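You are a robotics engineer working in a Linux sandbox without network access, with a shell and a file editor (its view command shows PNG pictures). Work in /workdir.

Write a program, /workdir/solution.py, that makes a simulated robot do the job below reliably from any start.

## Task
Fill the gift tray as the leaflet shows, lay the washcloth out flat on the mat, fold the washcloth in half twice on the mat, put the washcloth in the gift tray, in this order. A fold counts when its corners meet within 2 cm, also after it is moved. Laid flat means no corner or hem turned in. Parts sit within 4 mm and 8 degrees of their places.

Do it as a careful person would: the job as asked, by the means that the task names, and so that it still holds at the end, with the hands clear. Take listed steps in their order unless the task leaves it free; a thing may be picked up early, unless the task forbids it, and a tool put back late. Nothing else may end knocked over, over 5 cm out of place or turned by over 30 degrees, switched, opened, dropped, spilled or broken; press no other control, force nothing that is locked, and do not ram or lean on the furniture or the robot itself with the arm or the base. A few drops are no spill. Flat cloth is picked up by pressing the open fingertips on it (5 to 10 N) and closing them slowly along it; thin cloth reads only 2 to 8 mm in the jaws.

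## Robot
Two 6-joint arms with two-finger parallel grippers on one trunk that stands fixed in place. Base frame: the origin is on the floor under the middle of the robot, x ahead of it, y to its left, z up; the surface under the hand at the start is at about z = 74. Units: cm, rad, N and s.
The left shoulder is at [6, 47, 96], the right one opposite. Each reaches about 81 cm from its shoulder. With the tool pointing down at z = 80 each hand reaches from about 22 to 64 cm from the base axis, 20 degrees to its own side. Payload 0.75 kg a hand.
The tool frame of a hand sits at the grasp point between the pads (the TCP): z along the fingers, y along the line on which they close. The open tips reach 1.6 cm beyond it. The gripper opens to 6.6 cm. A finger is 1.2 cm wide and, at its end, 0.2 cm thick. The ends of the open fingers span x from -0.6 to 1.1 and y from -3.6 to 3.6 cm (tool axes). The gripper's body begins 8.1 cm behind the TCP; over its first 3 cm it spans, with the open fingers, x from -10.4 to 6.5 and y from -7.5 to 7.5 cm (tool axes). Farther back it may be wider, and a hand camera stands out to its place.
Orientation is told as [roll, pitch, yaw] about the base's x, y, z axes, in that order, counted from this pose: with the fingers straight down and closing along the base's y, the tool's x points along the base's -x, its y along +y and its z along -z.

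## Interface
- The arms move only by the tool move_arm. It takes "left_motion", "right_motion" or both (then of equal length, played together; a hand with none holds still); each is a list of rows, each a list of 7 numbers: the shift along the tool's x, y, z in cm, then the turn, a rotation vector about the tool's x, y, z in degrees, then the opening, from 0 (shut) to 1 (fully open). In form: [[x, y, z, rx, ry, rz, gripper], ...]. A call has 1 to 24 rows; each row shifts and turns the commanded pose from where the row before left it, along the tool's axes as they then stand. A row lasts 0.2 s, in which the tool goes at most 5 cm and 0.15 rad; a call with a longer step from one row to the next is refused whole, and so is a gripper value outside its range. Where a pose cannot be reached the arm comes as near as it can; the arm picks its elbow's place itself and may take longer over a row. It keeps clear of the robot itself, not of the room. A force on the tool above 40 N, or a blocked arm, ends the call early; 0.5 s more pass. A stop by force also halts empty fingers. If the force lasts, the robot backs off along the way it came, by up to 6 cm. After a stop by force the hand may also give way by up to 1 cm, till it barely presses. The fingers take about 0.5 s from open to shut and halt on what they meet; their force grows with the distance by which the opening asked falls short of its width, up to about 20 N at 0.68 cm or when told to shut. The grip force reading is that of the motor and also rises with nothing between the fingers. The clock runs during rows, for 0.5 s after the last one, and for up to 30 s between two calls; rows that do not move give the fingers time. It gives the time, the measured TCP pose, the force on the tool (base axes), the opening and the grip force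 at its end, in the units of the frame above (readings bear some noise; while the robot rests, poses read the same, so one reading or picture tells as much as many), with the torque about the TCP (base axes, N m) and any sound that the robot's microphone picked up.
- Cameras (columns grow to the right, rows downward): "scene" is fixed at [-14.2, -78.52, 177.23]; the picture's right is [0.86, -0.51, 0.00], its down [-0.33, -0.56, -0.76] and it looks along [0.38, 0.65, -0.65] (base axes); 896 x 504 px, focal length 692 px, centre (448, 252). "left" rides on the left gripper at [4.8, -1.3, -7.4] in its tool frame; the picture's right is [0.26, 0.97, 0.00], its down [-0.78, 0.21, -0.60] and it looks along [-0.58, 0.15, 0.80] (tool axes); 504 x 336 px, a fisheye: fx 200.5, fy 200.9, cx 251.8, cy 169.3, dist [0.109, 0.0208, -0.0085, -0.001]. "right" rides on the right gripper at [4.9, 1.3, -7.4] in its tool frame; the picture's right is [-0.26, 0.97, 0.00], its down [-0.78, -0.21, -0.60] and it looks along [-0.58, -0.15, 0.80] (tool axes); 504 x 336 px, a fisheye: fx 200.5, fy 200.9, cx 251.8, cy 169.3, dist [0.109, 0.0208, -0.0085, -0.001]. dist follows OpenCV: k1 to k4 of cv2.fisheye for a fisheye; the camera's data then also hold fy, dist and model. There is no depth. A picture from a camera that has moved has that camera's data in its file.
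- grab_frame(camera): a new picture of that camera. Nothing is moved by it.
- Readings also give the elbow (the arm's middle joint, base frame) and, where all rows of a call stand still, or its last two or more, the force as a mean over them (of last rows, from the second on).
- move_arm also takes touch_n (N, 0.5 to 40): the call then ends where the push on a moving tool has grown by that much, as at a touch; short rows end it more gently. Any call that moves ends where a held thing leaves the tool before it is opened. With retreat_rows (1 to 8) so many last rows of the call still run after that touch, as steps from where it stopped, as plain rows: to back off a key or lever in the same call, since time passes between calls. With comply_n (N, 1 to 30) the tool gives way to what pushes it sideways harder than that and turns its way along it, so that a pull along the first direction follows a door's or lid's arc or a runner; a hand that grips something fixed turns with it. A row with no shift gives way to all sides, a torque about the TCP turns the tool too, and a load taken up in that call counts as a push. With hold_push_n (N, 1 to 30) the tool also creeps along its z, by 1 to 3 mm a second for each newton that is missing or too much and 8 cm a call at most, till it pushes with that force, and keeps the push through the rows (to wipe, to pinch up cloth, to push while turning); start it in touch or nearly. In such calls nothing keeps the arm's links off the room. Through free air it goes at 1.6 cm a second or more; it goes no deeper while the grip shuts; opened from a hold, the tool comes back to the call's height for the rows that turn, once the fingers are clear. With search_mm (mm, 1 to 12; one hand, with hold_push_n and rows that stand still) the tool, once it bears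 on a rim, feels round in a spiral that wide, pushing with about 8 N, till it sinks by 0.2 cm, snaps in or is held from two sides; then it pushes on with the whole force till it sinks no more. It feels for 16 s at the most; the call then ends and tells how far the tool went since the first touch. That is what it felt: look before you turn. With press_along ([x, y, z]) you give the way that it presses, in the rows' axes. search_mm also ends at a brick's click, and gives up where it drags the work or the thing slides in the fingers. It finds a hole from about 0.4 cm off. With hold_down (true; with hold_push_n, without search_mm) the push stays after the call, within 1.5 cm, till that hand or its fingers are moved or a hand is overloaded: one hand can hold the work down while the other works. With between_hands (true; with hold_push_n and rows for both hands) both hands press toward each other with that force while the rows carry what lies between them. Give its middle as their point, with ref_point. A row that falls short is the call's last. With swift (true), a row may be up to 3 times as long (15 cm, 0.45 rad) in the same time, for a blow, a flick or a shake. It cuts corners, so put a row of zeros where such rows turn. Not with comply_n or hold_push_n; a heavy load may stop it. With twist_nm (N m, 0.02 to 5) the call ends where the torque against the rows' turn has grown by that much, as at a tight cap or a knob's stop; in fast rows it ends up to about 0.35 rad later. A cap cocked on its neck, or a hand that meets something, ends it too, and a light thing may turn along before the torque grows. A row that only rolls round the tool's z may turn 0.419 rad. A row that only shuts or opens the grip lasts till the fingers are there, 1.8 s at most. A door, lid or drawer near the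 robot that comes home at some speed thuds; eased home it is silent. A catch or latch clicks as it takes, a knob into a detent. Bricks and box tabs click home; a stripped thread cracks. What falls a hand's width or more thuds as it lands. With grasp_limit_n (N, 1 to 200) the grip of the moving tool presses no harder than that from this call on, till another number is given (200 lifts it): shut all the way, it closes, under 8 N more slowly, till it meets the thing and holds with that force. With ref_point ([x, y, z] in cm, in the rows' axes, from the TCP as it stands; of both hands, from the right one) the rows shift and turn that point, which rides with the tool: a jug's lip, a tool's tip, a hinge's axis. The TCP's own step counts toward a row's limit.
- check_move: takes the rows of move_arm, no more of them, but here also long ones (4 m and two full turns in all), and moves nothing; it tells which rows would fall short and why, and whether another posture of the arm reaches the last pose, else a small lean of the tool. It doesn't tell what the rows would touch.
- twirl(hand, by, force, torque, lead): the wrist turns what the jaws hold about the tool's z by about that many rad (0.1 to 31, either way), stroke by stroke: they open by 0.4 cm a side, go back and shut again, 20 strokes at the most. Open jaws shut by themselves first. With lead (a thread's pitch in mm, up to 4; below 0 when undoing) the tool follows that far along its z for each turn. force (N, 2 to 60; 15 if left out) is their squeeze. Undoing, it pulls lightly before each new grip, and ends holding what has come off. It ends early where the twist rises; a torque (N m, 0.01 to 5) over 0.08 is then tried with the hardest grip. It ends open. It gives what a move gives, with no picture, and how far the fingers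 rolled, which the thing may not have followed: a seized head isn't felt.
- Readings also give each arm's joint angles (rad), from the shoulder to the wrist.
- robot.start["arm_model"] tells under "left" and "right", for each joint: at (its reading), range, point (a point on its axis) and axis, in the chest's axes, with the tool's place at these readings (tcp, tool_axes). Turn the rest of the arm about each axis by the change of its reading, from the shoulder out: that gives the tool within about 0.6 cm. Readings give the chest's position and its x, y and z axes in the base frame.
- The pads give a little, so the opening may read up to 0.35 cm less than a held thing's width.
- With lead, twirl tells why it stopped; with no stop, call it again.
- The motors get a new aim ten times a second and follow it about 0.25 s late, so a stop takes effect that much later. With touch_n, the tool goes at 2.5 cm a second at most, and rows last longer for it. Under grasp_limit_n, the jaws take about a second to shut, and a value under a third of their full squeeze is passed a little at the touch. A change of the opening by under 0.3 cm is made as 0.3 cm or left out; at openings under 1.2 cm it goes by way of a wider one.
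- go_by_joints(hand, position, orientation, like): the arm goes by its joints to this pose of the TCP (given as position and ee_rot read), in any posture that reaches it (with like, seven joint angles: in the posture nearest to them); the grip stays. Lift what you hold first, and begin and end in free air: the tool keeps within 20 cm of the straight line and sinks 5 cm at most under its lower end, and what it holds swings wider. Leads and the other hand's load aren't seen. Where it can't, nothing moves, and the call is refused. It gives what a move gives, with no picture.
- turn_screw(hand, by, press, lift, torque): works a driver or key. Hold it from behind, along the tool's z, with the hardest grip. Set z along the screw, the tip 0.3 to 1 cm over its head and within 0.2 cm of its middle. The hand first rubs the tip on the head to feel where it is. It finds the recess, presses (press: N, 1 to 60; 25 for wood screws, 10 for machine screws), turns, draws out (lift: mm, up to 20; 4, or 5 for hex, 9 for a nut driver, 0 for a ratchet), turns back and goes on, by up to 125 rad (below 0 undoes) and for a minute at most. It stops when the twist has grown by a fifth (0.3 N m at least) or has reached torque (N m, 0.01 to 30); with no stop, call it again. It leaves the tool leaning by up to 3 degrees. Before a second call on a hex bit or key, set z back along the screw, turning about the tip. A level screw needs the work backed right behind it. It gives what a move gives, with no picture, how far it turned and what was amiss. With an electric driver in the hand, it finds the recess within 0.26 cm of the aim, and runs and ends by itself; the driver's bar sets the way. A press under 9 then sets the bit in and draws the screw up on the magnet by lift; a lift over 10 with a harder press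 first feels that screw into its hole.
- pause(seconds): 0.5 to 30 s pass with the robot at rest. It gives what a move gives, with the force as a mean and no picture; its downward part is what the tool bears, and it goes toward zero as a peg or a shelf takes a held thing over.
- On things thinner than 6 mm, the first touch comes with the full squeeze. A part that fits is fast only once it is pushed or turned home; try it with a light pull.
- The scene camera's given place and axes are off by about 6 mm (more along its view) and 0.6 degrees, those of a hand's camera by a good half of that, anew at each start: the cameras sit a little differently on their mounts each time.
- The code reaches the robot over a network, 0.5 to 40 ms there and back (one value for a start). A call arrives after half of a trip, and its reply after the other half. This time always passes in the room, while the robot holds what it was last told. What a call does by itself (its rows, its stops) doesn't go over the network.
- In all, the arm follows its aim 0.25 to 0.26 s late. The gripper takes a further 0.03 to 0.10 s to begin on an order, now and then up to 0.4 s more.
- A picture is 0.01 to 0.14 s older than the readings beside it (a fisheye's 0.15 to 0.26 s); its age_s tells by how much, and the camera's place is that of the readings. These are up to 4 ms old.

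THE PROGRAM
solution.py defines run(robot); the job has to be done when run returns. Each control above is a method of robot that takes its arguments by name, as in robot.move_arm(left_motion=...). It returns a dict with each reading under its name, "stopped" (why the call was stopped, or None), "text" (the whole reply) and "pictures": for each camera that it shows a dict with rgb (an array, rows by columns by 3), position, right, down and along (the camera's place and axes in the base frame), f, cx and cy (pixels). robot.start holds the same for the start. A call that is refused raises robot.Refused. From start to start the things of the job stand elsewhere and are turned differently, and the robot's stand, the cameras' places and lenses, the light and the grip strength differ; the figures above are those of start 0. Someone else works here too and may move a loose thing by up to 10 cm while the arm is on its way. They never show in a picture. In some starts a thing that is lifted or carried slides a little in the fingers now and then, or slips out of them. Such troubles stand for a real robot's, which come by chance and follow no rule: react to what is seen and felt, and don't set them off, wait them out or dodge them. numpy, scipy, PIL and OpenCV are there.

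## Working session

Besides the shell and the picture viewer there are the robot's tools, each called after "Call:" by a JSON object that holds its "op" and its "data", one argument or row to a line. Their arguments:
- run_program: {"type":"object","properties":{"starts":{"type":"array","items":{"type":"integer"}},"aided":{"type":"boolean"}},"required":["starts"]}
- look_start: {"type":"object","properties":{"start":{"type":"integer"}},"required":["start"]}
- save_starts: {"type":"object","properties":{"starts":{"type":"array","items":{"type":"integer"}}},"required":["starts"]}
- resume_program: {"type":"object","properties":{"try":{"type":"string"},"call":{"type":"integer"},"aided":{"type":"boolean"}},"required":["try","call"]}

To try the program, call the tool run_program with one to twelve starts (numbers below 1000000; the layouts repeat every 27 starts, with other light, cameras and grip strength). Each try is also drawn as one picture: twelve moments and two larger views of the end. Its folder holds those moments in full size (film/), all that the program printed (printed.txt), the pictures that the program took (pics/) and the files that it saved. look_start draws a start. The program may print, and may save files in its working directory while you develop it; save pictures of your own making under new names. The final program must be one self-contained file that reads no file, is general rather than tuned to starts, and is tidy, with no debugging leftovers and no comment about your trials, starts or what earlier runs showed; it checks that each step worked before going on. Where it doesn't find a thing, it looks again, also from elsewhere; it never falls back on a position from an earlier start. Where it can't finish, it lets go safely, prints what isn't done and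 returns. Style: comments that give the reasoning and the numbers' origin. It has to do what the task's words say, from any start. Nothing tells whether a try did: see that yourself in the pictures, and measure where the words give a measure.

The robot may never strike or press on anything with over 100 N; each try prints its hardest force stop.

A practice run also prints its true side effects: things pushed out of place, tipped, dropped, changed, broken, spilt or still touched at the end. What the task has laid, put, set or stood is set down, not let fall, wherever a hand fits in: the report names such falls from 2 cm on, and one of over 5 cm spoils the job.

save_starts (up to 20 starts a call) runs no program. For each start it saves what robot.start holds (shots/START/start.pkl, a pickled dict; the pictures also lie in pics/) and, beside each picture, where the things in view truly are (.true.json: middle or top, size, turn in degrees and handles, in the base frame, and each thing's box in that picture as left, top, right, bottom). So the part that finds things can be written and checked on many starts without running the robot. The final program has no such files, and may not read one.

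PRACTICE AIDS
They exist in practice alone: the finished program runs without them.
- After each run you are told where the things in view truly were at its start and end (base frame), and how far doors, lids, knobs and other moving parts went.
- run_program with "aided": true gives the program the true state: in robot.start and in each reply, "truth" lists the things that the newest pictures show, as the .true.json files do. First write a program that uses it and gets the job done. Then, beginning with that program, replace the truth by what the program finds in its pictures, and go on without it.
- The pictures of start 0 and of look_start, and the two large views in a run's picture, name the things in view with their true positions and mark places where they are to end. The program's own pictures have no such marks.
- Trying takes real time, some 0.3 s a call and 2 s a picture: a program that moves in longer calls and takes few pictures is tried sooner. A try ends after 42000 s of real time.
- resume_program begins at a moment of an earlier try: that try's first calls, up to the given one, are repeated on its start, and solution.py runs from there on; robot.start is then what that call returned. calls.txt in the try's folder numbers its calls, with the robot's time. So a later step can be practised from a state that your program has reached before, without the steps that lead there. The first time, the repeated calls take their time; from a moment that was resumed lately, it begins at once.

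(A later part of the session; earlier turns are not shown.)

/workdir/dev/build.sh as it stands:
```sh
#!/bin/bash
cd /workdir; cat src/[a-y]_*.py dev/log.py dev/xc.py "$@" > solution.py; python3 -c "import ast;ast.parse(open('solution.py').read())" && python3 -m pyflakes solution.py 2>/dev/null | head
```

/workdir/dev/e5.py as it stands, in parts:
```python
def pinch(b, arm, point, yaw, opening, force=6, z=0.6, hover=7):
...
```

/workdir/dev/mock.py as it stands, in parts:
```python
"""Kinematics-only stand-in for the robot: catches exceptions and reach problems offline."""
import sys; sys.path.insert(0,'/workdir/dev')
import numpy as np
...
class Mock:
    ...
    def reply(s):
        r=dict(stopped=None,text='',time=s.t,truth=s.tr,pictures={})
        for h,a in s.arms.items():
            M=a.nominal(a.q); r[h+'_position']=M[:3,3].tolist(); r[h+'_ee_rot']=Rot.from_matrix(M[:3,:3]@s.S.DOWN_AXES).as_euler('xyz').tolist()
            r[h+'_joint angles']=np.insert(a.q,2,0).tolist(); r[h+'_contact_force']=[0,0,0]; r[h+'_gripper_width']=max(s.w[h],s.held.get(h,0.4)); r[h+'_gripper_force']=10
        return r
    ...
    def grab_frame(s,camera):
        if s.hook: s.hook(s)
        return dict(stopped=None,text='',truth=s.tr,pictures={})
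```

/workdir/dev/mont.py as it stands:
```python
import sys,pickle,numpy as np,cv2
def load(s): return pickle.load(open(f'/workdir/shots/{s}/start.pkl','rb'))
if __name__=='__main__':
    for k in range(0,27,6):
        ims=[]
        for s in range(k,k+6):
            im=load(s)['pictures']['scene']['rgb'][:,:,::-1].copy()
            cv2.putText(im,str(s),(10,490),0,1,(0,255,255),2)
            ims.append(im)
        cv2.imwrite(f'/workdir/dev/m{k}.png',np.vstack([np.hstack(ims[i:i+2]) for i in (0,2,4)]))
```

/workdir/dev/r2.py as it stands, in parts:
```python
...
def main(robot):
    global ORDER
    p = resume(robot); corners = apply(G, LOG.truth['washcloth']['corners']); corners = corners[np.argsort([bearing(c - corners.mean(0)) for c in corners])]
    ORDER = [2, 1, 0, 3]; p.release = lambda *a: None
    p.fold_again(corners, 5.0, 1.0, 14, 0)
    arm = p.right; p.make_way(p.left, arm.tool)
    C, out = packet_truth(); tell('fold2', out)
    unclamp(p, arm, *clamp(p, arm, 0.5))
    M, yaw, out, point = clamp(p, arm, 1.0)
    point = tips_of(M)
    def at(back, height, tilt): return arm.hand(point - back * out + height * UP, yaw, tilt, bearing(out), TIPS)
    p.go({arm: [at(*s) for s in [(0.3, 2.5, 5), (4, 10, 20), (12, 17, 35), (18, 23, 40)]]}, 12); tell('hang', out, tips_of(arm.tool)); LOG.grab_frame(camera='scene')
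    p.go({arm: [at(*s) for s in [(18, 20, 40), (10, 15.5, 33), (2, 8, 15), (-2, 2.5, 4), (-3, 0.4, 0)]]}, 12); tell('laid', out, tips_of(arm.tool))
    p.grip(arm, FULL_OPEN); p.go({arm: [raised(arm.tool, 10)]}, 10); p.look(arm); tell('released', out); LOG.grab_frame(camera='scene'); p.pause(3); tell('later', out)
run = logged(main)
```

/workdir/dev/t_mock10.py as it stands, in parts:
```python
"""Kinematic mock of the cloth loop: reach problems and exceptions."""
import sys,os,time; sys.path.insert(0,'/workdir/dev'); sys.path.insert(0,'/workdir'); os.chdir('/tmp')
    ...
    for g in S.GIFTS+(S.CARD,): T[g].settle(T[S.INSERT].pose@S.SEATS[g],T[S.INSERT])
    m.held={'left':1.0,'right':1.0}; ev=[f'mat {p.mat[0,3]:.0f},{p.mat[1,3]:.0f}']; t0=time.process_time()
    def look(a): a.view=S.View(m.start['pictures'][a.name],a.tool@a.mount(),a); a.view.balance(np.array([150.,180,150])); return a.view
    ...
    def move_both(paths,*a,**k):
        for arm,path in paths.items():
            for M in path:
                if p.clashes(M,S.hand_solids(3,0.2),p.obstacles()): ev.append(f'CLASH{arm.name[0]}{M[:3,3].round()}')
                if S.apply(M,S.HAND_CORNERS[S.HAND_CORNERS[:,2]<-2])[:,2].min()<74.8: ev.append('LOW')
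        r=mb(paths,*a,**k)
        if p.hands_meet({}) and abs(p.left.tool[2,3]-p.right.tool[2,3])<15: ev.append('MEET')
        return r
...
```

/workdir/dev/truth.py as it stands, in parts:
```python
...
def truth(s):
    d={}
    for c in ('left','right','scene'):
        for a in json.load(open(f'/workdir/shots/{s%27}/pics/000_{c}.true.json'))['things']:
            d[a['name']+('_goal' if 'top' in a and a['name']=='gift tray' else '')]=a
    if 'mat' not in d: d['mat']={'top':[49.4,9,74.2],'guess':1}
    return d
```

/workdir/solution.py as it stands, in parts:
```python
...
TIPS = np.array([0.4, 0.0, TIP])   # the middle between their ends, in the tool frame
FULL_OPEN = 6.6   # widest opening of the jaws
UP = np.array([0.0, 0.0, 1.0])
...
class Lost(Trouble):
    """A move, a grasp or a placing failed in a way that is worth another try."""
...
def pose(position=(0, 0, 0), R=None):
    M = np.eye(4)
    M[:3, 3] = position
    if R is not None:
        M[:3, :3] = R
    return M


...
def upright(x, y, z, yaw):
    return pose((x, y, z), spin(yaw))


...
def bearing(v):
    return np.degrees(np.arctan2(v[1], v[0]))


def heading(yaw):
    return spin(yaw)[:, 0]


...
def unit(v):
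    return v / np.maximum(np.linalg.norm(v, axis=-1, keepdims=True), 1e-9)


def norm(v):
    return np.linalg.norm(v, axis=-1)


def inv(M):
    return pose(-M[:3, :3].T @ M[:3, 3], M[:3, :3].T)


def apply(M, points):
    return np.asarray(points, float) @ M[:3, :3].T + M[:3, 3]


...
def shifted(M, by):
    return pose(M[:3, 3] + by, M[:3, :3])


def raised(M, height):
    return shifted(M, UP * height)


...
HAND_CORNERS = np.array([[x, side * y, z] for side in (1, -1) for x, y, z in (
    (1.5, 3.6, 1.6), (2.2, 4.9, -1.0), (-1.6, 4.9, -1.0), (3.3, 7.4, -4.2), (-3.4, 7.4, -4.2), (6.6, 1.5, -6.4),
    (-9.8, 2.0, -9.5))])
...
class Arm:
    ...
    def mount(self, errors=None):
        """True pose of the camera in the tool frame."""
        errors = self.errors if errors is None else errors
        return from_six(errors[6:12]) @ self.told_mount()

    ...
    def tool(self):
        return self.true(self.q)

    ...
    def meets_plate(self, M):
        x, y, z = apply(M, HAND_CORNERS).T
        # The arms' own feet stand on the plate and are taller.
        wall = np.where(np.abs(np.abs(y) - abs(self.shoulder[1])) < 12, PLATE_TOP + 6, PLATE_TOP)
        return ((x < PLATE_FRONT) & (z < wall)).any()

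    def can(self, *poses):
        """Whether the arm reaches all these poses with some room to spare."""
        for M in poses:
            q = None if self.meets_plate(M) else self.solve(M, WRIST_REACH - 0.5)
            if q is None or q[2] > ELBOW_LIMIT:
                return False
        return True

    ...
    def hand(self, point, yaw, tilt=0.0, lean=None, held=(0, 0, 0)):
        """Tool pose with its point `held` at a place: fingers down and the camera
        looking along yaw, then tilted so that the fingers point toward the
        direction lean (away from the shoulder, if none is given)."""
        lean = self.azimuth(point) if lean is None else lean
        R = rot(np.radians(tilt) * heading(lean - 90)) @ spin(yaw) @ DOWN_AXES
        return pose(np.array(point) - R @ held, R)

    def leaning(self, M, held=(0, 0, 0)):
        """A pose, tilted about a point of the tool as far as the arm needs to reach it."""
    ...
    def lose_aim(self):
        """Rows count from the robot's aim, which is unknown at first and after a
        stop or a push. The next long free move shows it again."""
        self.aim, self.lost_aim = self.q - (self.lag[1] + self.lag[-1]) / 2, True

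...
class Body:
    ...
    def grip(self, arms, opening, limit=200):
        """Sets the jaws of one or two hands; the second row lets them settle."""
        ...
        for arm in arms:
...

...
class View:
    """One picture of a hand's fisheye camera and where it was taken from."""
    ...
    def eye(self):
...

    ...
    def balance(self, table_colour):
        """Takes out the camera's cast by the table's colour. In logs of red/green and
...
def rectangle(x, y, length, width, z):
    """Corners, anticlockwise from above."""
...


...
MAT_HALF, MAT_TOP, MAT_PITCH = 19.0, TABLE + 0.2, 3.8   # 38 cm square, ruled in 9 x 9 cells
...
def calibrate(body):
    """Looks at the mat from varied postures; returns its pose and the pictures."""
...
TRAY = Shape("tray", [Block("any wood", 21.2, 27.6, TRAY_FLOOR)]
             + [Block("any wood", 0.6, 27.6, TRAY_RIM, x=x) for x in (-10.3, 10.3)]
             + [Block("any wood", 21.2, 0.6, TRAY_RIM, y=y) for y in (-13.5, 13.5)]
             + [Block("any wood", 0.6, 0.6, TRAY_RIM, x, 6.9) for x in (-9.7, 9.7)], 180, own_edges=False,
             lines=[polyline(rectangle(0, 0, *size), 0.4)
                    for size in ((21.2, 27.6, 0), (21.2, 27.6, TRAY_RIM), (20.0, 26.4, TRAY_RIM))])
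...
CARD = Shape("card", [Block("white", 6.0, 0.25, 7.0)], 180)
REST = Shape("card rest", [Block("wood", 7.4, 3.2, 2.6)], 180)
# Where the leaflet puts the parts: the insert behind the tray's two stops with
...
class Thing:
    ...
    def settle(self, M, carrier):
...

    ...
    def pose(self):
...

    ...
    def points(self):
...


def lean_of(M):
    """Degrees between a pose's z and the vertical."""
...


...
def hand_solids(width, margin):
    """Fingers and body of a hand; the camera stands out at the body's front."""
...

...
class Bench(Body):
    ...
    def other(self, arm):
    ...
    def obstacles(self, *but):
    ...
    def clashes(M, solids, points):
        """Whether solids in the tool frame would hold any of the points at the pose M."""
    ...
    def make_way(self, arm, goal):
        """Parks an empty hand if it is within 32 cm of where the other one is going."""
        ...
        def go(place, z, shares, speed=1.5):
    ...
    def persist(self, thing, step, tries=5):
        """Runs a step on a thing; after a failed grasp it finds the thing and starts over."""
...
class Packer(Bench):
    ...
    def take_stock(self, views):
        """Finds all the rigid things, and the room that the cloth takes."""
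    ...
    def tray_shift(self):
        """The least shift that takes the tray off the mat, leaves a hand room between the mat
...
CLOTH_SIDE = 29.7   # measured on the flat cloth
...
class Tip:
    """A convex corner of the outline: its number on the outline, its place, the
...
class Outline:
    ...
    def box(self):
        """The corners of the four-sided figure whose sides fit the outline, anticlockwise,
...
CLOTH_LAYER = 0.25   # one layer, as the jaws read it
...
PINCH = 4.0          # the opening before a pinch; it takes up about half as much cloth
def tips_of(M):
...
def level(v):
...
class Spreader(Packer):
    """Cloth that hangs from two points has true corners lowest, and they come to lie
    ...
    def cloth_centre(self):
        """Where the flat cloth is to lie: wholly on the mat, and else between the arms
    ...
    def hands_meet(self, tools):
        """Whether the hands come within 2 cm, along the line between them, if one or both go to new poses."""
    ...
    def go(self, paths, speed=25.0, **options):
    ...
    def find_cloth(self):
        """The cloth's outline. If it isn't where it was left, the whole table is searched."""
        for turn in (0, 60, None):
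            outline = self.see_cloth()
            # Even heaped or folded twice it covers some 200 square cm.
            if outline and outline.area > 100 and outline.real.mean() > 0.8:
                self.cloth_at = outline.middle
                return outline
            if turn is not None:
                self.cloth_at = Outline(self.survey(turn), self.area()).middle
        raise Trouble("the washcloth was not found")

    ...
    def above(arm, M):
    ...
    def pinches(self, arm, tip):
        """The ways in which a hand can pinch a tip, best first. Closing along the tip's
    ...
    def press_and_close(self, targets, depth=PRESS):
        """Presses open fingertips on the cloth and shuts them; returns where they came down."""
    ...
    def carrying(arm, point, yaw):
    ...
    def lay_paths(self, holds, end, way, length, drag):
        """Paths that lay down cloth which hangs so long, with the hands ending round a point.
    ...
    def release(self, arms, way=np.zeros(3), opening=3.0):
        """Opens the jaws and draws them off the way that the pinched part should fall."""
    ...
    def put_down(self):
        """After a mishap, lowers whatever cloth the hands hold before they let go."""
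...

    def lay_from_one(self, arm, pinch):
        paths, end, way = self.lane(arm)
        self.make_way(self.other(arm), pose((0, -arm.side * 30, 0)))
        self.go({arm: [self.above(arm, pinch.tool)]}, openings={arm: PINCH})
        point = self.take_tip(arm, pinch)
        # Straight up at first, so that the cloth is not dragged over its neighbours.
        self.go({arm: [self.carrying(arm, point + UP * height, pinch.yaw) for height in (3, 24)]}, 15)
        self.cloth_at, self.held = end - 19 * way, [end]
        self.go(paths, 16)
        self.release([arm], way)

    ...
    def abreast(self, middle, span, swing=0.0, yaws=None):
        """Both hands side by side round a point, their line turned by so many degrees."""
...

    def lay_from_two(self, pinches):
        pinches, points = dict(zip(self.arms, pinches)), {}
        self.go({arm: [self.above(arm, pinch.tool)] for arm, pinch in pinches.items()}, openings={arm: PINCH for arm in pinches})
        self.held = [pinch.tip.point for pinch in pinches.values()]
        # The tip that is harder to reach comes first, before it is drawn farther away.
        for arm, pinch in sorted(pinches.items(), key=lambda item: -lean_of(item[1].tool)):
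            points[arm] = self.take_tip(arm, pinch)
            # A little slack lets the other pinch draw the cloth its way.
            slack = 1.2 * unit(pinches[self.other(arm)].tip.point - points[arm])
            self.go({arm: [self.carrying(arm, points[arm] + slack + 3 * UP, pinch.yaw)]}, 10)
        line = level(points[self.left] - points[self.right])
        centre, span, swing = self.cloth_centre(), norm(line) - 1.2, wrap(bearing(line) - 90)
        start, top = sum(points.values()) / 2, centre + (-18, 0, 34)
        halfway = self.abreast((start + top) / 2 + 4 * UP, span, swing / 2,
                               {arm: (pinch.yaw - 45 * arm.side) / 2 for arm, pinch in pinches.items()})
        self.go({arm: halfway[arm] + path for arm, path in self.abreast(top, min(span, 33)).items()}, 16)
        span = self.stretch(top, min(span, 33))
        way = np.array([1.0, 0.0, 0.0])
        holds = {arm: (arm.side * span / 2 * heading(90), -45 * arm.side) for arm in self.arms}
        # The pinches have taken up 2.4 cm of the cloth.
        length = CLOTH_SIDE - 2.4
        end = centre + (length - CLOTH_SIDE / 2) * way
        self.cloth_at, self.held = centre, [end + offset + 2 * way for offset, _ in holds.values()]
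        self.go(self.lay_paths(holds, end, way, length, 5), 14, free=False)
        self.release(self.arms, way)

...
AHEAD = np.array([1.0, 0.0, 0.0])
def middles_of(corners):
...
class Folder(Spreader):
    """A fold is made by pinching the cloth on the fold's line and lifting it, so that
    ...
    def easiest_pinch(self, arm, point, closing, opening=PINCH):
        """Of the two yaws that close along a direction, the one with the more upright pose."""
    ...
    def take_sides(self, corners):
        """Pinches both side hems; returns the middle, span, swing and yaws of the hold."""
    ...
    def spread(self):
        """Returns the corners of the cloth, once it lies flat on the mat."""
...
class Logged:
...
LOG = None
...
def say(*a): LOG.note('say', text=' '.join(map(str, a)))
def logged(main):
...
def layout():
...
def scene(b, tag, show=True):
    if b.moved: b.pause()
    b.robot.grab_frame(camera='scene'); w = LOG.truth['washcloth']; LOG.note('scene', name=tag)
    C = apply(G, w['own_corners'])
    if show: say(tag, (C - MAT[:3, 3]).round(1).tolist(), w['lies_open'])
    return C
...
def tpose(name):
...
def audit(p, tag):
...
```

```bash
cd /workdir
cat > dev/e11.py <<'E'
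# ---- classical second fold: experiments ----
LIMIT = 440
# layout: list of (variant, grasp number, pre-skew, apex, hold from the open edge)
PLAN = {1: [('V1', 0, 0, 9, 2.2), ('V2', 1, 0, 9, 2.2)], 2: [('V2', 0, 0, 9, 2.2), ('V1', 1, 1, 11, 2.2)], 10: [('V1', 1, 0, 11, 2.2), ('V3', 0, 0, 9, 5)],
        11: [('V3', 0, 0, 9, 7.5), ('V1', 2, 1, 9, 2.2)], 15: [('V1', 2, 0, 7, 2.2), ('V3', 1, 0, 11, 5)], 17: [('V2', 2, 0, 11, 2.2), ('V3', 2, 0, 11, 7.5)],
        18: [('V3', 1, 0, 11, 5), ('V2', 3, 0, 7, 2.2)], 16: [('V1', 3, 1, 9, 2.2), ('V2', 0, 0, 9, 2.2)], 26: [('V3', 2, 0, 7, 3), ('V1', 0, 1, 9, 2.2)]}
# opening, outer finger outside the hem, scoop tilt, aim of the closed tips
GRASPS = [(4.6, 0.7, 10, -0.5), (5.0, 0.6, 17, -0.5), (4.0, 0.6, 12, -0.9), (6.0, 0.7, 12, -0.6)]
class TimeUp(Exception): pass
def cloth_truth():
    w = LOG.truth['washcloth']; return apply(G, w['own_corners']), w['lies_open']
def report(tag, **k):
    C, o = cloth_truth(); LOG.note('state', name=tag, C=C, open=o, B=apply(G, LOG.truth['washcloth']['corners']), centre=apply(G, LOG.truth['washcloth']['centre']), **k); return C
def gaps(C): return np.sort(cdist(C[:, :2], C[:, :2])[np.triu_indices(4, 1)]).round(2)
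_see = Spreader.see_cloth
def see_cloth(self):
    if LOG.time > LIMIT and not self.late: raise TimeUp()
    n = LOG.n; o = _see(self); LOG.note('outline', first=n, points=o.points, real=o.real, truth=cloth_truth()); report('seen'); return o
Spreader.see_cloth = see_cloth
Folder.late = False
def side_pinches(self, corners):
    middles, plan = middles_of(corners), {}
    for arm in self.arms:
        k = np.argmax(arm.side * middles[:, 1]); inward = unit(middles[k - 2] - middles[k])
        point = np.r_[(middles[k] + 1.5 * inward + self.shifts[arm.name] * AHEAD)[:2], MAT_TOP + CLOTH_LAYER]
        plan[arm] = self.easiest_pinch(arm, point, np.cross(inward, UP))
    return plan if all(plan.values()) else None
Folder.side_pinches = side_pinches; Folder.shifts = {'left': 0, 'right': 0}
def fold_one(p, corners, turned, skew):
    # A is the left hand's end if turned; the top half is the far one then
    p.shifts = {'left': -0.7 * skew, 'right': 0.2 * skew} if turned else {'left': 0, 'right': 0}
    middle, span, swing, yaws = p.take_sides(corners); length = CLOTH_SIDE / 2 - PINCH / 2
    lifts = [p.abreast(middle + height * UP, span, swing, yaws) for height in (3, length + 3)]
    p.go({arm: lifts[0][arm] + lifts[1][arm] for arm in p.arms}, 12, free=False)
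    yaws = {arm: yaws[arm] - swing for arm in p.arms}; holds = {arm: (arm.side * span / 2 * heading(90), yaws[arm]) for arm in p.arms}
    y = p.cloth_centre()[1]
    if not turned:
        end = np.array([max(45, p.mat[0, 3] - 3), y, MAT_TOP]); p.cloth_at = end - 6 * AHEAD
        p.go(p.lay_paths(holds, end, AHEAD, length, 7), 12, free=False); p.release(p.arms, AHEAD); return
    goal = np.array([max(43.2, p.mat[0, 3] - 3.5), np.clip(-2, p.mat[1, 3] - 10.5, p.mat[1, 3] + 10.5), MAT_TOP]); first = np.array([goal[0] + 0.5, y, MAT_TOP])
    p.go(p.lay_paths(holds, first - 6 * AHEAD, -AHEAD, length, 7), 12, free=False); report('laid1', d=AHEAD)
    way = heading(-90); steps = [p.abreast(first + (goal - 3.5 * way - first) * a / 90 + 6 * heading(180 + a) + UP, span, a, {arm: yaws[arm] + a for arm in p.arms}) for a in (22, 45, 68, 90)]
    p.go({arm: sum((s[arm] for s in steps), []) for arm in p.arms}, 9, free=False); report('turned', d=-way)
    p.go(p.abreast(goal + 6 * way + UP, span, 90, {arm: yaws[arm] + 90 for arm in p.arms}), 6, free=False); p.cloth_at = goal
    p.release(p.arms, way)
def posed(arm, point, d, aside, apart, scoop, reach=True):
    v = scoop * d + apart * aside; M = arm.hand(point, bearing(aside), norm(v), bearing(v), TIPS)
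    return arm.leaning(M, TIPS) if reach else M
def fold_two(p, corners, variant, number, apex, inset):
    middles = middles_of(corners); one = p.right if corners[:, 1].mean() < 1 else p.left
    k = np.argmax(one.side * middles[:, 1]) if variant == 'V3' else np.argmin(middles[:, 0])
    A, B = corners[[k, k - 1]], corners[[(k + 1) % 4, k - 2]]
    o = np.argsort(A[:, 0] if variant == 'V3' else -A[:, 1]); A, B = A[o], B[o]   # open corner first
    d, h = unit(level(B.mean(0) - A.mean(0))), unit(level(A[1] - A[0])); hb = unit(level(B[1] - B[0]))
    W, outside, scoop, aim = GRASPS[number % 4]; c = W / 2 - outside
    if variant == 'V3': hands = {one: (A[0] + inset * h, B[0] + inset * hb, h, 0)}; p.make_way(p.other(one), pose((0, -one.side * 30, 0)))
    else: hands = {p.left: (A[0] + inset * h, B[0] + inset * hb, h, 24), p.right: (A[1] - inset * h, B[1] - inset * hb, -h, 24)}
    first = next(iter(hands))
    def at(arm, point, z, tilt, reach=True): return posed(arm, np.r_[point[:2], MAT_TOP + z], d, hands[arm][2], hands[arm][3], tilt, reach)
    def note(tag, **k): return report(tag, d=d, h=h, tips={a.name: tips_of(a.tool) for a in hands}, w=[a.width for a in hands], F=[a.force for a in hands], leans=[round(lean_of(a.tool)) for a in hands], **k)
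    grasp = {arm: v[0] + c * d for arm, v in hands.items()}; lift = {arm: 0.6 * np.sin(np.radians(v[3])) for arm, v in hands.items()}
    p.go({arm: [at(arm, grasp[arm] - 2 * hands[arm][2] * (variant != 'V3') + 1.5 * d, 12, 0)] for arm in hands}, openings={arm: W for arm in hands})
    for arm in hands: p.look(arm)
    C0 = note('before', variant=variant, grasp=GRASPS[number % 4], apex=apex, inset=inset, box=np.r_[A, B]); iA = np.argsort(norm((C0 - A[0])[:, :2]))[:2]; iB = [i for i in range(4) if i not in iA]
    for z, speed in ((3.2, 15), (2.2, 5)): p.go({arm: [at(arm, grasp[arm], z, scoop, False)] for arm in hands}, speed)
    p.go({arm: [at(arm, grasp[arm], aim + lift[arm], scoop, False)] for arm in hands}, 4, free=False); note('pressed')
    p.grip(list(hands), 0); note('shut')
    p.go({arm: [at(arm, grasp[arm] + 1.0 * d, 4.5, scoop)] for arm in hands}, 6); C = note('lifted'); LOG.grab_frame(camera='scene')
    for arm in hands: p.look(arm)
    if (C[iA, 2].min() < MAT_TOP + 1.6 and inset < 4) or min(a.width for a in hands) < 0.36:
        p.go({arm: [at(arm, grasp[arm] + 1.2 * d, 1.0, scoop)] for arm in hands}, 6, free=False); p.release(list(hands), -d, W); raise Lost('layer missed')
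    def moved(): return level(cloth_truth()[0][iB].mean(0) - C0[iB].mean(0))
    if variant != 'V2':
        flop = W - outside - 1.0
        for tries in range(2):
            m = moved(); ends = {arm: hands[arm][1] + m - flop * d for arm in hands}
            def point(arm, s): return grasp[arm] + s * (ends[arm] - grasp[arm])
            p.go({arm: [at(arm, point(arm, s), z, t) for s, z, t in ((0.22, 0.8 * apex, scoop / 2), (0.5, apex, 0))] for arm in hands}, 9); note('apex'); LOG.grab_frame(camera='scene')
            p.go({arm: [at(arm, point(arm, s), z, 0) for s, z in ((0.72, 0.85 * apex), (0.87, 2.4 + 0.38 * apex))] for arm in hands}, 9); note('over')
            if (moved() - m) @ d < 3 or tries: break
            p.go({arm: [at(arm, point(arm, s), z, t) for s, z, t in ((0.5, apex, 0), (0.22, 0.8 * apex, scoop / 2), (0.04, 4.5, scoop))] for arm in hands}, 12); note('back'); apex += 4
        for arm in hands: p.look(arm)
        ends = {arm: hands[arm][1] + moved() - flop * d for arm in hands}; way, tilt = d, 0
    else:
        length = CLOTH_SIDE - (W - outside); near = max(33.0, p.mat[0, 3] - 16); middle = sum(grasp.values()) / 2; off = {arm: norm(grasp[arm] - middle) * arm.side * heading(90) for arm in hands}
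        y = np.clip(-3, p.mat[1, 3] - 10, p.mat[1, 3] + 10); d, h = AHEAD, heading(-90); hands = {arm: (0, 0, -arm.side * heading(90), 24) for arm in hands}
        def path(steps, speed): p.go({arm: [at(arm, np.array([x, y, 0]) + off[arm], z, t) for x, z, t in steps] for arm in hands}, speed)
        path([(middle[0] + 3, 16, 0), (near - 4, length + 2.5, 0)], 14); note('hang'); LOG.grab_frame(camera='scene')
        path([(near + 2.5, length - 2.5, 0), (near + 17, apex + 2, 0)], 12); note('apex'); LOG.grab_frame(camera='scene')
        for arm in hands: p.look(arm)
        b = level(cloth_truth()[0][iB].mean(0))
        path([(b[0] + 12.5, apex, 5), (b[0] + 8, 0.85 * apex, scoop), (b[0] + 5, 2.4 + 0.38 * apex, scoop + 8)], 9); note('over')
        for arm in hands: p.look(arm)
        b = level(cloth_truth()[0][iB].mean(0)); flop = W - outside - 1.0; way, tilt = -d, scoop + 10
        ends = {arm: b + inset * h + off[arm] - off[first] + flop * d for arm in hands}
    p.go({arm: [at(arm, ends[arm], 2.4, tilt)] for arm in hands}, 5); note('down', way=way)
    p.grip(list(hands), 3.5); note('opened')
    p.cloth_at = sum(ends.values()) / len(ends) - 5 * way
    p.go({arm: [arm.leaning(shifted(arm.tool, way + z * UP - (z > 5) * 2 * hands[arm][2] * (variant != 'V3')), TIPS) for z in (2.5, 11)] for arm in hands}, 10); C = note('released', way=way); LOG.grab_frame(camera='scene')
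    for arm in hands: p.look(arm)
    return unit(way - h)
def corner_ops(p, out, kind):
    C = report('fold2', d=out); tip = C.mean(0); tip = tip + ((C - tip) @ out).max() * out
    deep = 5.6 if kind else 2.5; point = np.r_[(tip - deep * out)[:2], MAT_TOP]
    plans = [(lean_of(plan[0]), arm.side, arm, plan) for arm in p.arms for plan in [p.easiest_pinch(arm, point, np.cross(UP, out), FULL_OPEN)] if plan]
    if not plans or gaps(C)[-1] > 4.2: return
    _, _, arm, (M, yaw) = min(plans); p.make_way(p.other(arm), M)
    p.go({arm: [p.above(arm, M)]}, openings={arm: FULL_OPEN}); p.look(arm)
    p.go({arm: [raised(M, 3.2)]}, 15); p.go({arm: [raised(M, 2.4)]}, 5); p.go({arm: [raised(M, -0.9 if kind else -0.3)]}, 4, free=False); F = arm.force
    p.grip(arm, 0); report('cshut', d=out, w=[arm.width], tips={arm.name: tips_of(arm.tool)}, kind=kind, F=[F], leans=[round(lean_of(M))])
    length = 21.5 - deep
    def path(drag): return [p.carrying(arm, point + along * out + height * UP, yaw) for along, height in ((-length - drag, length + 3.5), (1 - length - drag / 2, length - 1), (-length / 3, length / 2), (-1.0, 2.5), (0, 0.3))]
    if arm.can(*path(2), *path(-1)):
        p.go({arm: path(-1)[::-1][1:]}, 14); report('chang', d=out, w=[arm.width], tips={arm.name: tips_of(arm.tool)})
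        p.go({arm: path(2)}, 12); report('claid', d=out, w=[arm.width], tips={arm.name: tips_of(arm.tool)})
    p.grip(arm, FULL_OPEN); p.go({arm: [raised(arm.tool, 3), p.above(arm, M)]}, 12); report('copen', d=out); p.look(arm)
def unfold(p, out):
    C = cloth_truth()[0]; tip = Tip(0, C[np.argmax(C[:, 2])] - 3.0 * out, out, (90, 90)); p.inside_tip = lambda tip, inset: np.r_[(tip.point - 0.6 * out)[:2], MAT_TOP + 1.5]
    def take_tip(arm, pinch):
        p.press_and_close({arm: pinch.tool})
        if arm.width < 0.12: raise Lost('unfold missed')
        return tips_of(pinch.tool)
    p.take_tip = take_tip
    try:
        options = [(o.cost, k, arm, o) for k, arm in enumerate(p.arms) for o in p.pinches(arm, tip)[:1]]
        if options: say('UNFOLD'); p.lay_from_one(*min(options)[2:])
    finally: del p.inside_tip, p.take_tip
def cloth_main(p, lay):
    for turn in itertools.count():
        variant, number, skew, apex, inset = PLAN[lay][turn % 2]
        p.late = False; p.shifts = {'left': 0, 'right': 0}; corners = p.spread(); report('FLAT'); p.late = True
        try:
            fold_one(p, corners, variant != 'V3', skew)
            for more in range(3):
                o = p.find_cloth(); corners, stray = o.box(); C = report('fold1', corners=corners, stray=stray, points=o.points, skew=skew, d=AHEAD if variant == 'V3' else heading(90))
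                if gaps(C)[1] > 4.5: raise Lost('bad fold 1')
                try:
                    out = fold_two(p, corners, variant, number + more, apex, inset); break
                except Lost as e:
                    say('LOST', e); p.put_down()
            else: continue
            p.find_cloth(); corner_ops(p, out, (lay + turn) % 2)
            if LOG.time > LIMIT - 90: return
            unfold(p, out)
        except Lost as e:
            say('LOST', e); p.put_down()
def main(robot):
    global G
    p = Folder(robot); p.mat, views = calibrate(p); lay = layout()
    LOG.note('cal', mat=p.mat, errors={a.name: a.errors for a in p.arms}, mounts={a.name: a.mounts for a in p.arms})
    G = p.mat @ inv(upright(*LOG.truth['mat']['top'], 0))
    p.take_stock(views); audit(p, 'stock'); p.persist(p.things[TRAY], p.clear_mat)
    p.cloth_at = p.cloth_points.mean(0); p.cloth_points = np.zeros((0, 3))
    try: cloth_main(p, lay)
    except TimeUp: pass
run = logged(main)
E
cat > dev/t_mock11.py <<'E'
"""Kinematic mock of the cloth loop: reach problems and exceptions."""
import sys,os,time; sys.path.insert(0,'/workdir/dev'); sys.path.insert(0,'/workdir'); os.chdir('/tmp')
import solution as S, numpy as np, traceback, cv2
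from mock import Mock
Real=S.Outline
class Fake(Real):
    def __init__(s,poly):
        P=np.c_[poly,np.full(len(poly),74.45)]; P=np.r_[P,P[:1]]; L=np.r_[0,np.cumsum(S.norm(np.diff(P,axis=0)))]; m=np.arange(0,L[-1],S.CELL)
        s.points=S.gaussian_filter1d(np.array([np.interp(m,L,a) for a in P.T]).T,1.2,axis=0,mode='wrap'); s.real=np.ones(len(m),bool); s.middle=s.points.mean(0); s.area=cv2.contourArea(np.float32(poly))
def rect(c,a,b,yaw=0): return S.apply(S.upright(c[0],c[1],74.45,yaw),S.rectangle(0,0,a,b,0))
_rep=S.report; _f1=S.fold_one
for n in [int(a) for a in sys.argv[1:]] or list(S.PLAN):
    S.PLAN.setdefault(n,S.PLAN[1]); 
    m=Mock(S,n); S.LOG=S.Logged(m); S.G=np.eye(4); p=S.Folder(S.LOG); p.mat=S.upright(*S.LOG.truth['mat']['top'],0); S.LIMIT=290
    for a in p.arms: a.lag={1:np.zeros(6),-1:np.zeros(6)}; a.lose_aim()
    T=p.things; T[S.TRAY].settle(S.tpose('tray'),None); 'card rest' in S.LOG.truth and T[S.REST].settle(S.tpose('card rest'),None)
    sh=p.tray_shift(); T[S.TRAY].settle(S.shifted(T[S.TRAY].pose,sh),None); T[S.INSERT].settle(S.tpose('insert'),None)
    m.held={'left':1.0,'right':1.0}; ev=[f'mat {p.mat[0,3]:.0f},{p.mat[1,3]:.0f}']; t0=time.process_time()
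    def look(a): a.view=S.View(m.start['pictures'][a.name],a.tool@a.mount(),a); a.view.balance(np.array([150.,180,150])); return a.view
    p.look=look; p.still_there=lambda *a:True
    st=dict(size=(29.7,29.7,9),at=None,C=np.zeros((4,3)))
    def poly():
        a,b,y=st['size']; return rect(p.cloth_at if st['at'] is None else st['at'],a,b,y)
    S.Outline=lambda *a,**k: Fake(poly()[:,:2])
    S.cloth_truth=lambda:(st['C'].copy(),1.0)
    S.LOG.truth['washcloth']=dict(corners=[[0,0,0]]*4,centre=[0,0,0]); m.tr[:]=[a for a in m.tr if a['name']!='washcloth']
    def report(tag,**k):
        if tag=='before': st['C']=k['box'][[0,0,2,2]]+(0,0,3); st['v']=k['variant']; ev.append(k['variant'])
        if tag=='apex' and st['v']=='V2': st['C'][2:]=k['tips']['left']+(-15,2.2,0)
        if tag in('pressed','down','cshut'): ev.append(f"{tag}{k['leans']}{[np.round(t[:2]).tolist() for t in k['tips'].values()]}")
        if tag=='released': st['size']=(15.3,15.3,0); st['C'][:]=st['C'][2]
        return _rep(tag,**k)
    S.report=report
    sp=p.span; p.span=lambda:min(sp(),26.6); mb=p.move_both
    def move_both(paths,*a,**k):
        for arm,path in paths.items():
            for M in path:
                if p.clashes(M,S.hand_solids(3,0.2),p.obstacles()): ev.append(f'CLASH{arm.name[0]}{M[:3,3].round()}')
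                if arm.meets_plate(M): ev.append(f'PLATE{arm.name[0]}{M[:3,3].round()}')
                if S.apply(M,S.HAND_CORNERS[S.HAND_CORNERS[:,2]<-2])[:,2].min()<74.8: ev.append('LOW')
        r=mb(paths,*a,**k)
        if p.hands_meet({}) and abs(p.left.tool[2,3]-p.right.tool[2,3])<15: ev.append('MEET')
        return r
    p.move_both=move_both
    def after(name,size):
        f=getattr(p,name)
        def g(*a,**k):
            st['at']=None; r=f(*a,**k); st['size']=size or st['size']; return r
        setattr(p,name,g)
    def fold_one(p,c,turned,skew): _f1(p,c,turned,skew); st['size']=(15.3,29.7,90 if turned else 0); st['C']*=0
    S.fold_one=fold_one
    after('slide',(29.7,29.7,1)); after('lay_from_one',(14,33,60)); after('lay_from_two',(29.7,29.7,8))
    p.cloth_at=p.cloth_centre()+(2.5,0,0)
    try: S.cloth_main(p,n)
    except S.TimeUp: pass
    except Exception: ev.append(traceback.format_exc()[-700:])
    print(n,' '.join(ev).replace('.0',''),'t',round(m.t),'cpu',round(time.process_time()-t0),[e[1]['text'] for e in S.LOG.log if e[0]=='note' and e[1].get('text','')[:4] in('LOST',)],flush=True)
E
dev/build.sh dev/e11.py && time python3 dev/t_mock11.py | cut -c1-700
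```

```text
1 mat 44,-6 V1 MEET MEET MEET pressed[26, 26][[30, 3], [30, -7]] MEET MEET MEET down[30, 25][[55, 3], [55, -7]] cshut[30][[54, 2]] V2 V2 MEET MEET MEET MEET V2 MEET MEET MEET MEET MEET V1 MEET MEET MEET pressed[26, 26][[30, 3], [30, -7]] MEET MEET MEET down[30, 25][[55, 3], [55, -7]] cshut[30][[54, 2]] t 312 cpu 9 ['LOST the right hand cannot reach [30. -8. 79.]', 'LOST the right hand cannot reach [29. -8. 75.]', 'LOST the right hand cannot reach [30. -8. 75.]']
2 mat 39,-1 V2 MEET MEET MEET pressed[26, 26][[30, 3], [30, -7]] MEET MEET MEET MEET MEET MEET V2 V2 MEET MEET MEET MEET MEET V1 V1 MEET MEET MEET MEET V1 MEET MEET MEET MEET MEET V2 MEET MEET MEET pressed[26, 26][[30, 3], [30, -7]] MEET MEET MEET MEET MEET MEET V2 V2 MEET MEET MEET MEET MEET t 318 cpu 11 ['LOST the right hand cannot reach [37. -9. 78.]', 'LOST the right hand cannot reach [30. -8. 79.]', 'LOST the right hand cannot reach [29. -8. 75.]', 'LOST the right hand cannot reach [30. -8. 79.]', 'LOST the right hand cannot reach [29. -8. 75.]', 'LOST the right hand cannot reach [30. -8. 75.]', 'LOST the right hand cannot reach [37. -9. 78.]', 'LOST the right hand cannot reach [30. -8.
10 mat 39,-6 V1 V1 MEET MEET MEET MEET V1 MEET MEET MEET MEET MEET V3 pressed[10][[36, -16]] down[18][[36, 9]] cshut[0][[35, 8]] V1 V1 MEET MEET MEET MEET V1 MEET MEET t 305 cpu 9 ['LOST the right hand cannot reach [30. -8. 79.]', 'LOST the right hand cannot reach [29. -8. 75.]', 'LOST the right hand cannot reach [30. -8. 75.]', 'LOST the right hand cannot reach [30. -8. 79.]', 'LOST the right hand cannot reach [29. -8. 75.]', 'LOST the right hand cannot reach [30. -8. 75.]']
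11 mat 39,-11 V3 pressed[10][[39, -21]] down[10][[39, 4]] cshut[0][[35, 3]] V1 MEET MEET MEET MEET V1 MEET MEET MEET MEET V1 MEET MEET MEET pressed[26, 26][[30, 3], [30, -7]] MEET MEET MEET down[30, 25][[55, 3], [55, -7]] cshut[42][[56, 4]] t 231 cpu 6 ['LOST the right hand cannot reach [29. -8. 75.]', 'LOST the right hand cannot reach [30. -8. 75.]']
15 mat 39,-1 V1 MEET MEET MEET MEET V1 MEET MEET MEET MEET V1 MEET MEET MEET pressed[26, 26][[30, 3], [30, -7]] MEET MEET MEET down[30, 25][[55, 3], [55, -7]] cshut[30][[54, 2]] V3 pressed[17][[36, -13]] down[24][[36, 11]] cshut[0][[33, 13]] t 230 cpu 6 ['LOST the right hand cannot reach [29. -8. 75.]', 'LOST the right hand cannot reach [30. -8. 75.]']
17 mat 39,-1 V2 MEET MEET MEET MEET V2 MEET MEET MEET MEET V2 MEET MEET MEET pressed[26, 26][[30, 3], [30, -7]] MEET MEET MEET MEET MEET MEET MEET V3 pressed[12][[39, -13]] down[30][[39, 12]] cshut[0][[33, 13]] t 201 cpu 6 ['LOST the right hand cannot reach [29. -8. 75.]', 'LOST the right hand cannot reach [30. -8. 75.]', 'LOST the right hand cannot reach [37. -9. 78.]']
18 mat 39,-1 V3 pressed[17][[36, -13]] down[24][[36, 11]] cshut[0][[33, 13]] V2 MEET MEET MEET MEET V2 MEET MEET MEET pressed[26, 26][[30, 3], [30, -7]] MEET MEET MEET MEET MEET MEET V2 MEET V3 pressed[17][[36, -13]] down[24][[36, 11]] cshut[0][[33, 13]] t 311 cpu 8 ['LOST the right hand cannot reach [30. -8. 75.]', 'LOST the right hand cannot reach [37. -9. 78.]', 'LOST the right hand cannot reach [30. -8. 79.]']
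16 mat 44,-6 V1 MEET MEET MEET MEET V1 MEET MEET MEET pressed[26, 26][[30, 3], [30, -7]] MEET MEET MEET down[30, 25][[55, 3], [55, -7]] cshut[42][[56, 4]] V2 MEET MEET MEET pressed[26, 26][[30, 3], [30, -7]] MEET MEET MEET MEET MEET MEET V2 V2 MEET MEET MEET MEET MEET V1 MEET MEET MEET MEET V1 MEET MEET MEET pressed[26, 26][[30, 3], [30, -7]] MEET MEET MEET down[30, 25][[55, 3], [55, -7]] cshut[42][[56, 4]] t 347 cpu 10 ['LOST the right hand cannot reach [30. -8. 75.]', 'LOST the right hand cannot reach [37. -9. 78.]', 'LOST the right hand cannot reach [30. -8. 79.]', 'LOST the right hand cannot reach [29. -8. 75.]', 'LOST the right hand cannot reach [30. -8. 75.]']
26 mat 44,-6 V3 pressed[12][[34, -16]] down[16][[34, 9]] cshut[0][[33, 10]] V1 MEET MEET MEET pressed[26, 26][[30, 3], [30, -7]] MEET MEET MEET down[30, 25][[55, 3], [55, -7]] cshut[30][[54, 2]] t 222 cpu 6 []
real	1m12.131s
user	1m10.960s
sys	0m0.881s
```

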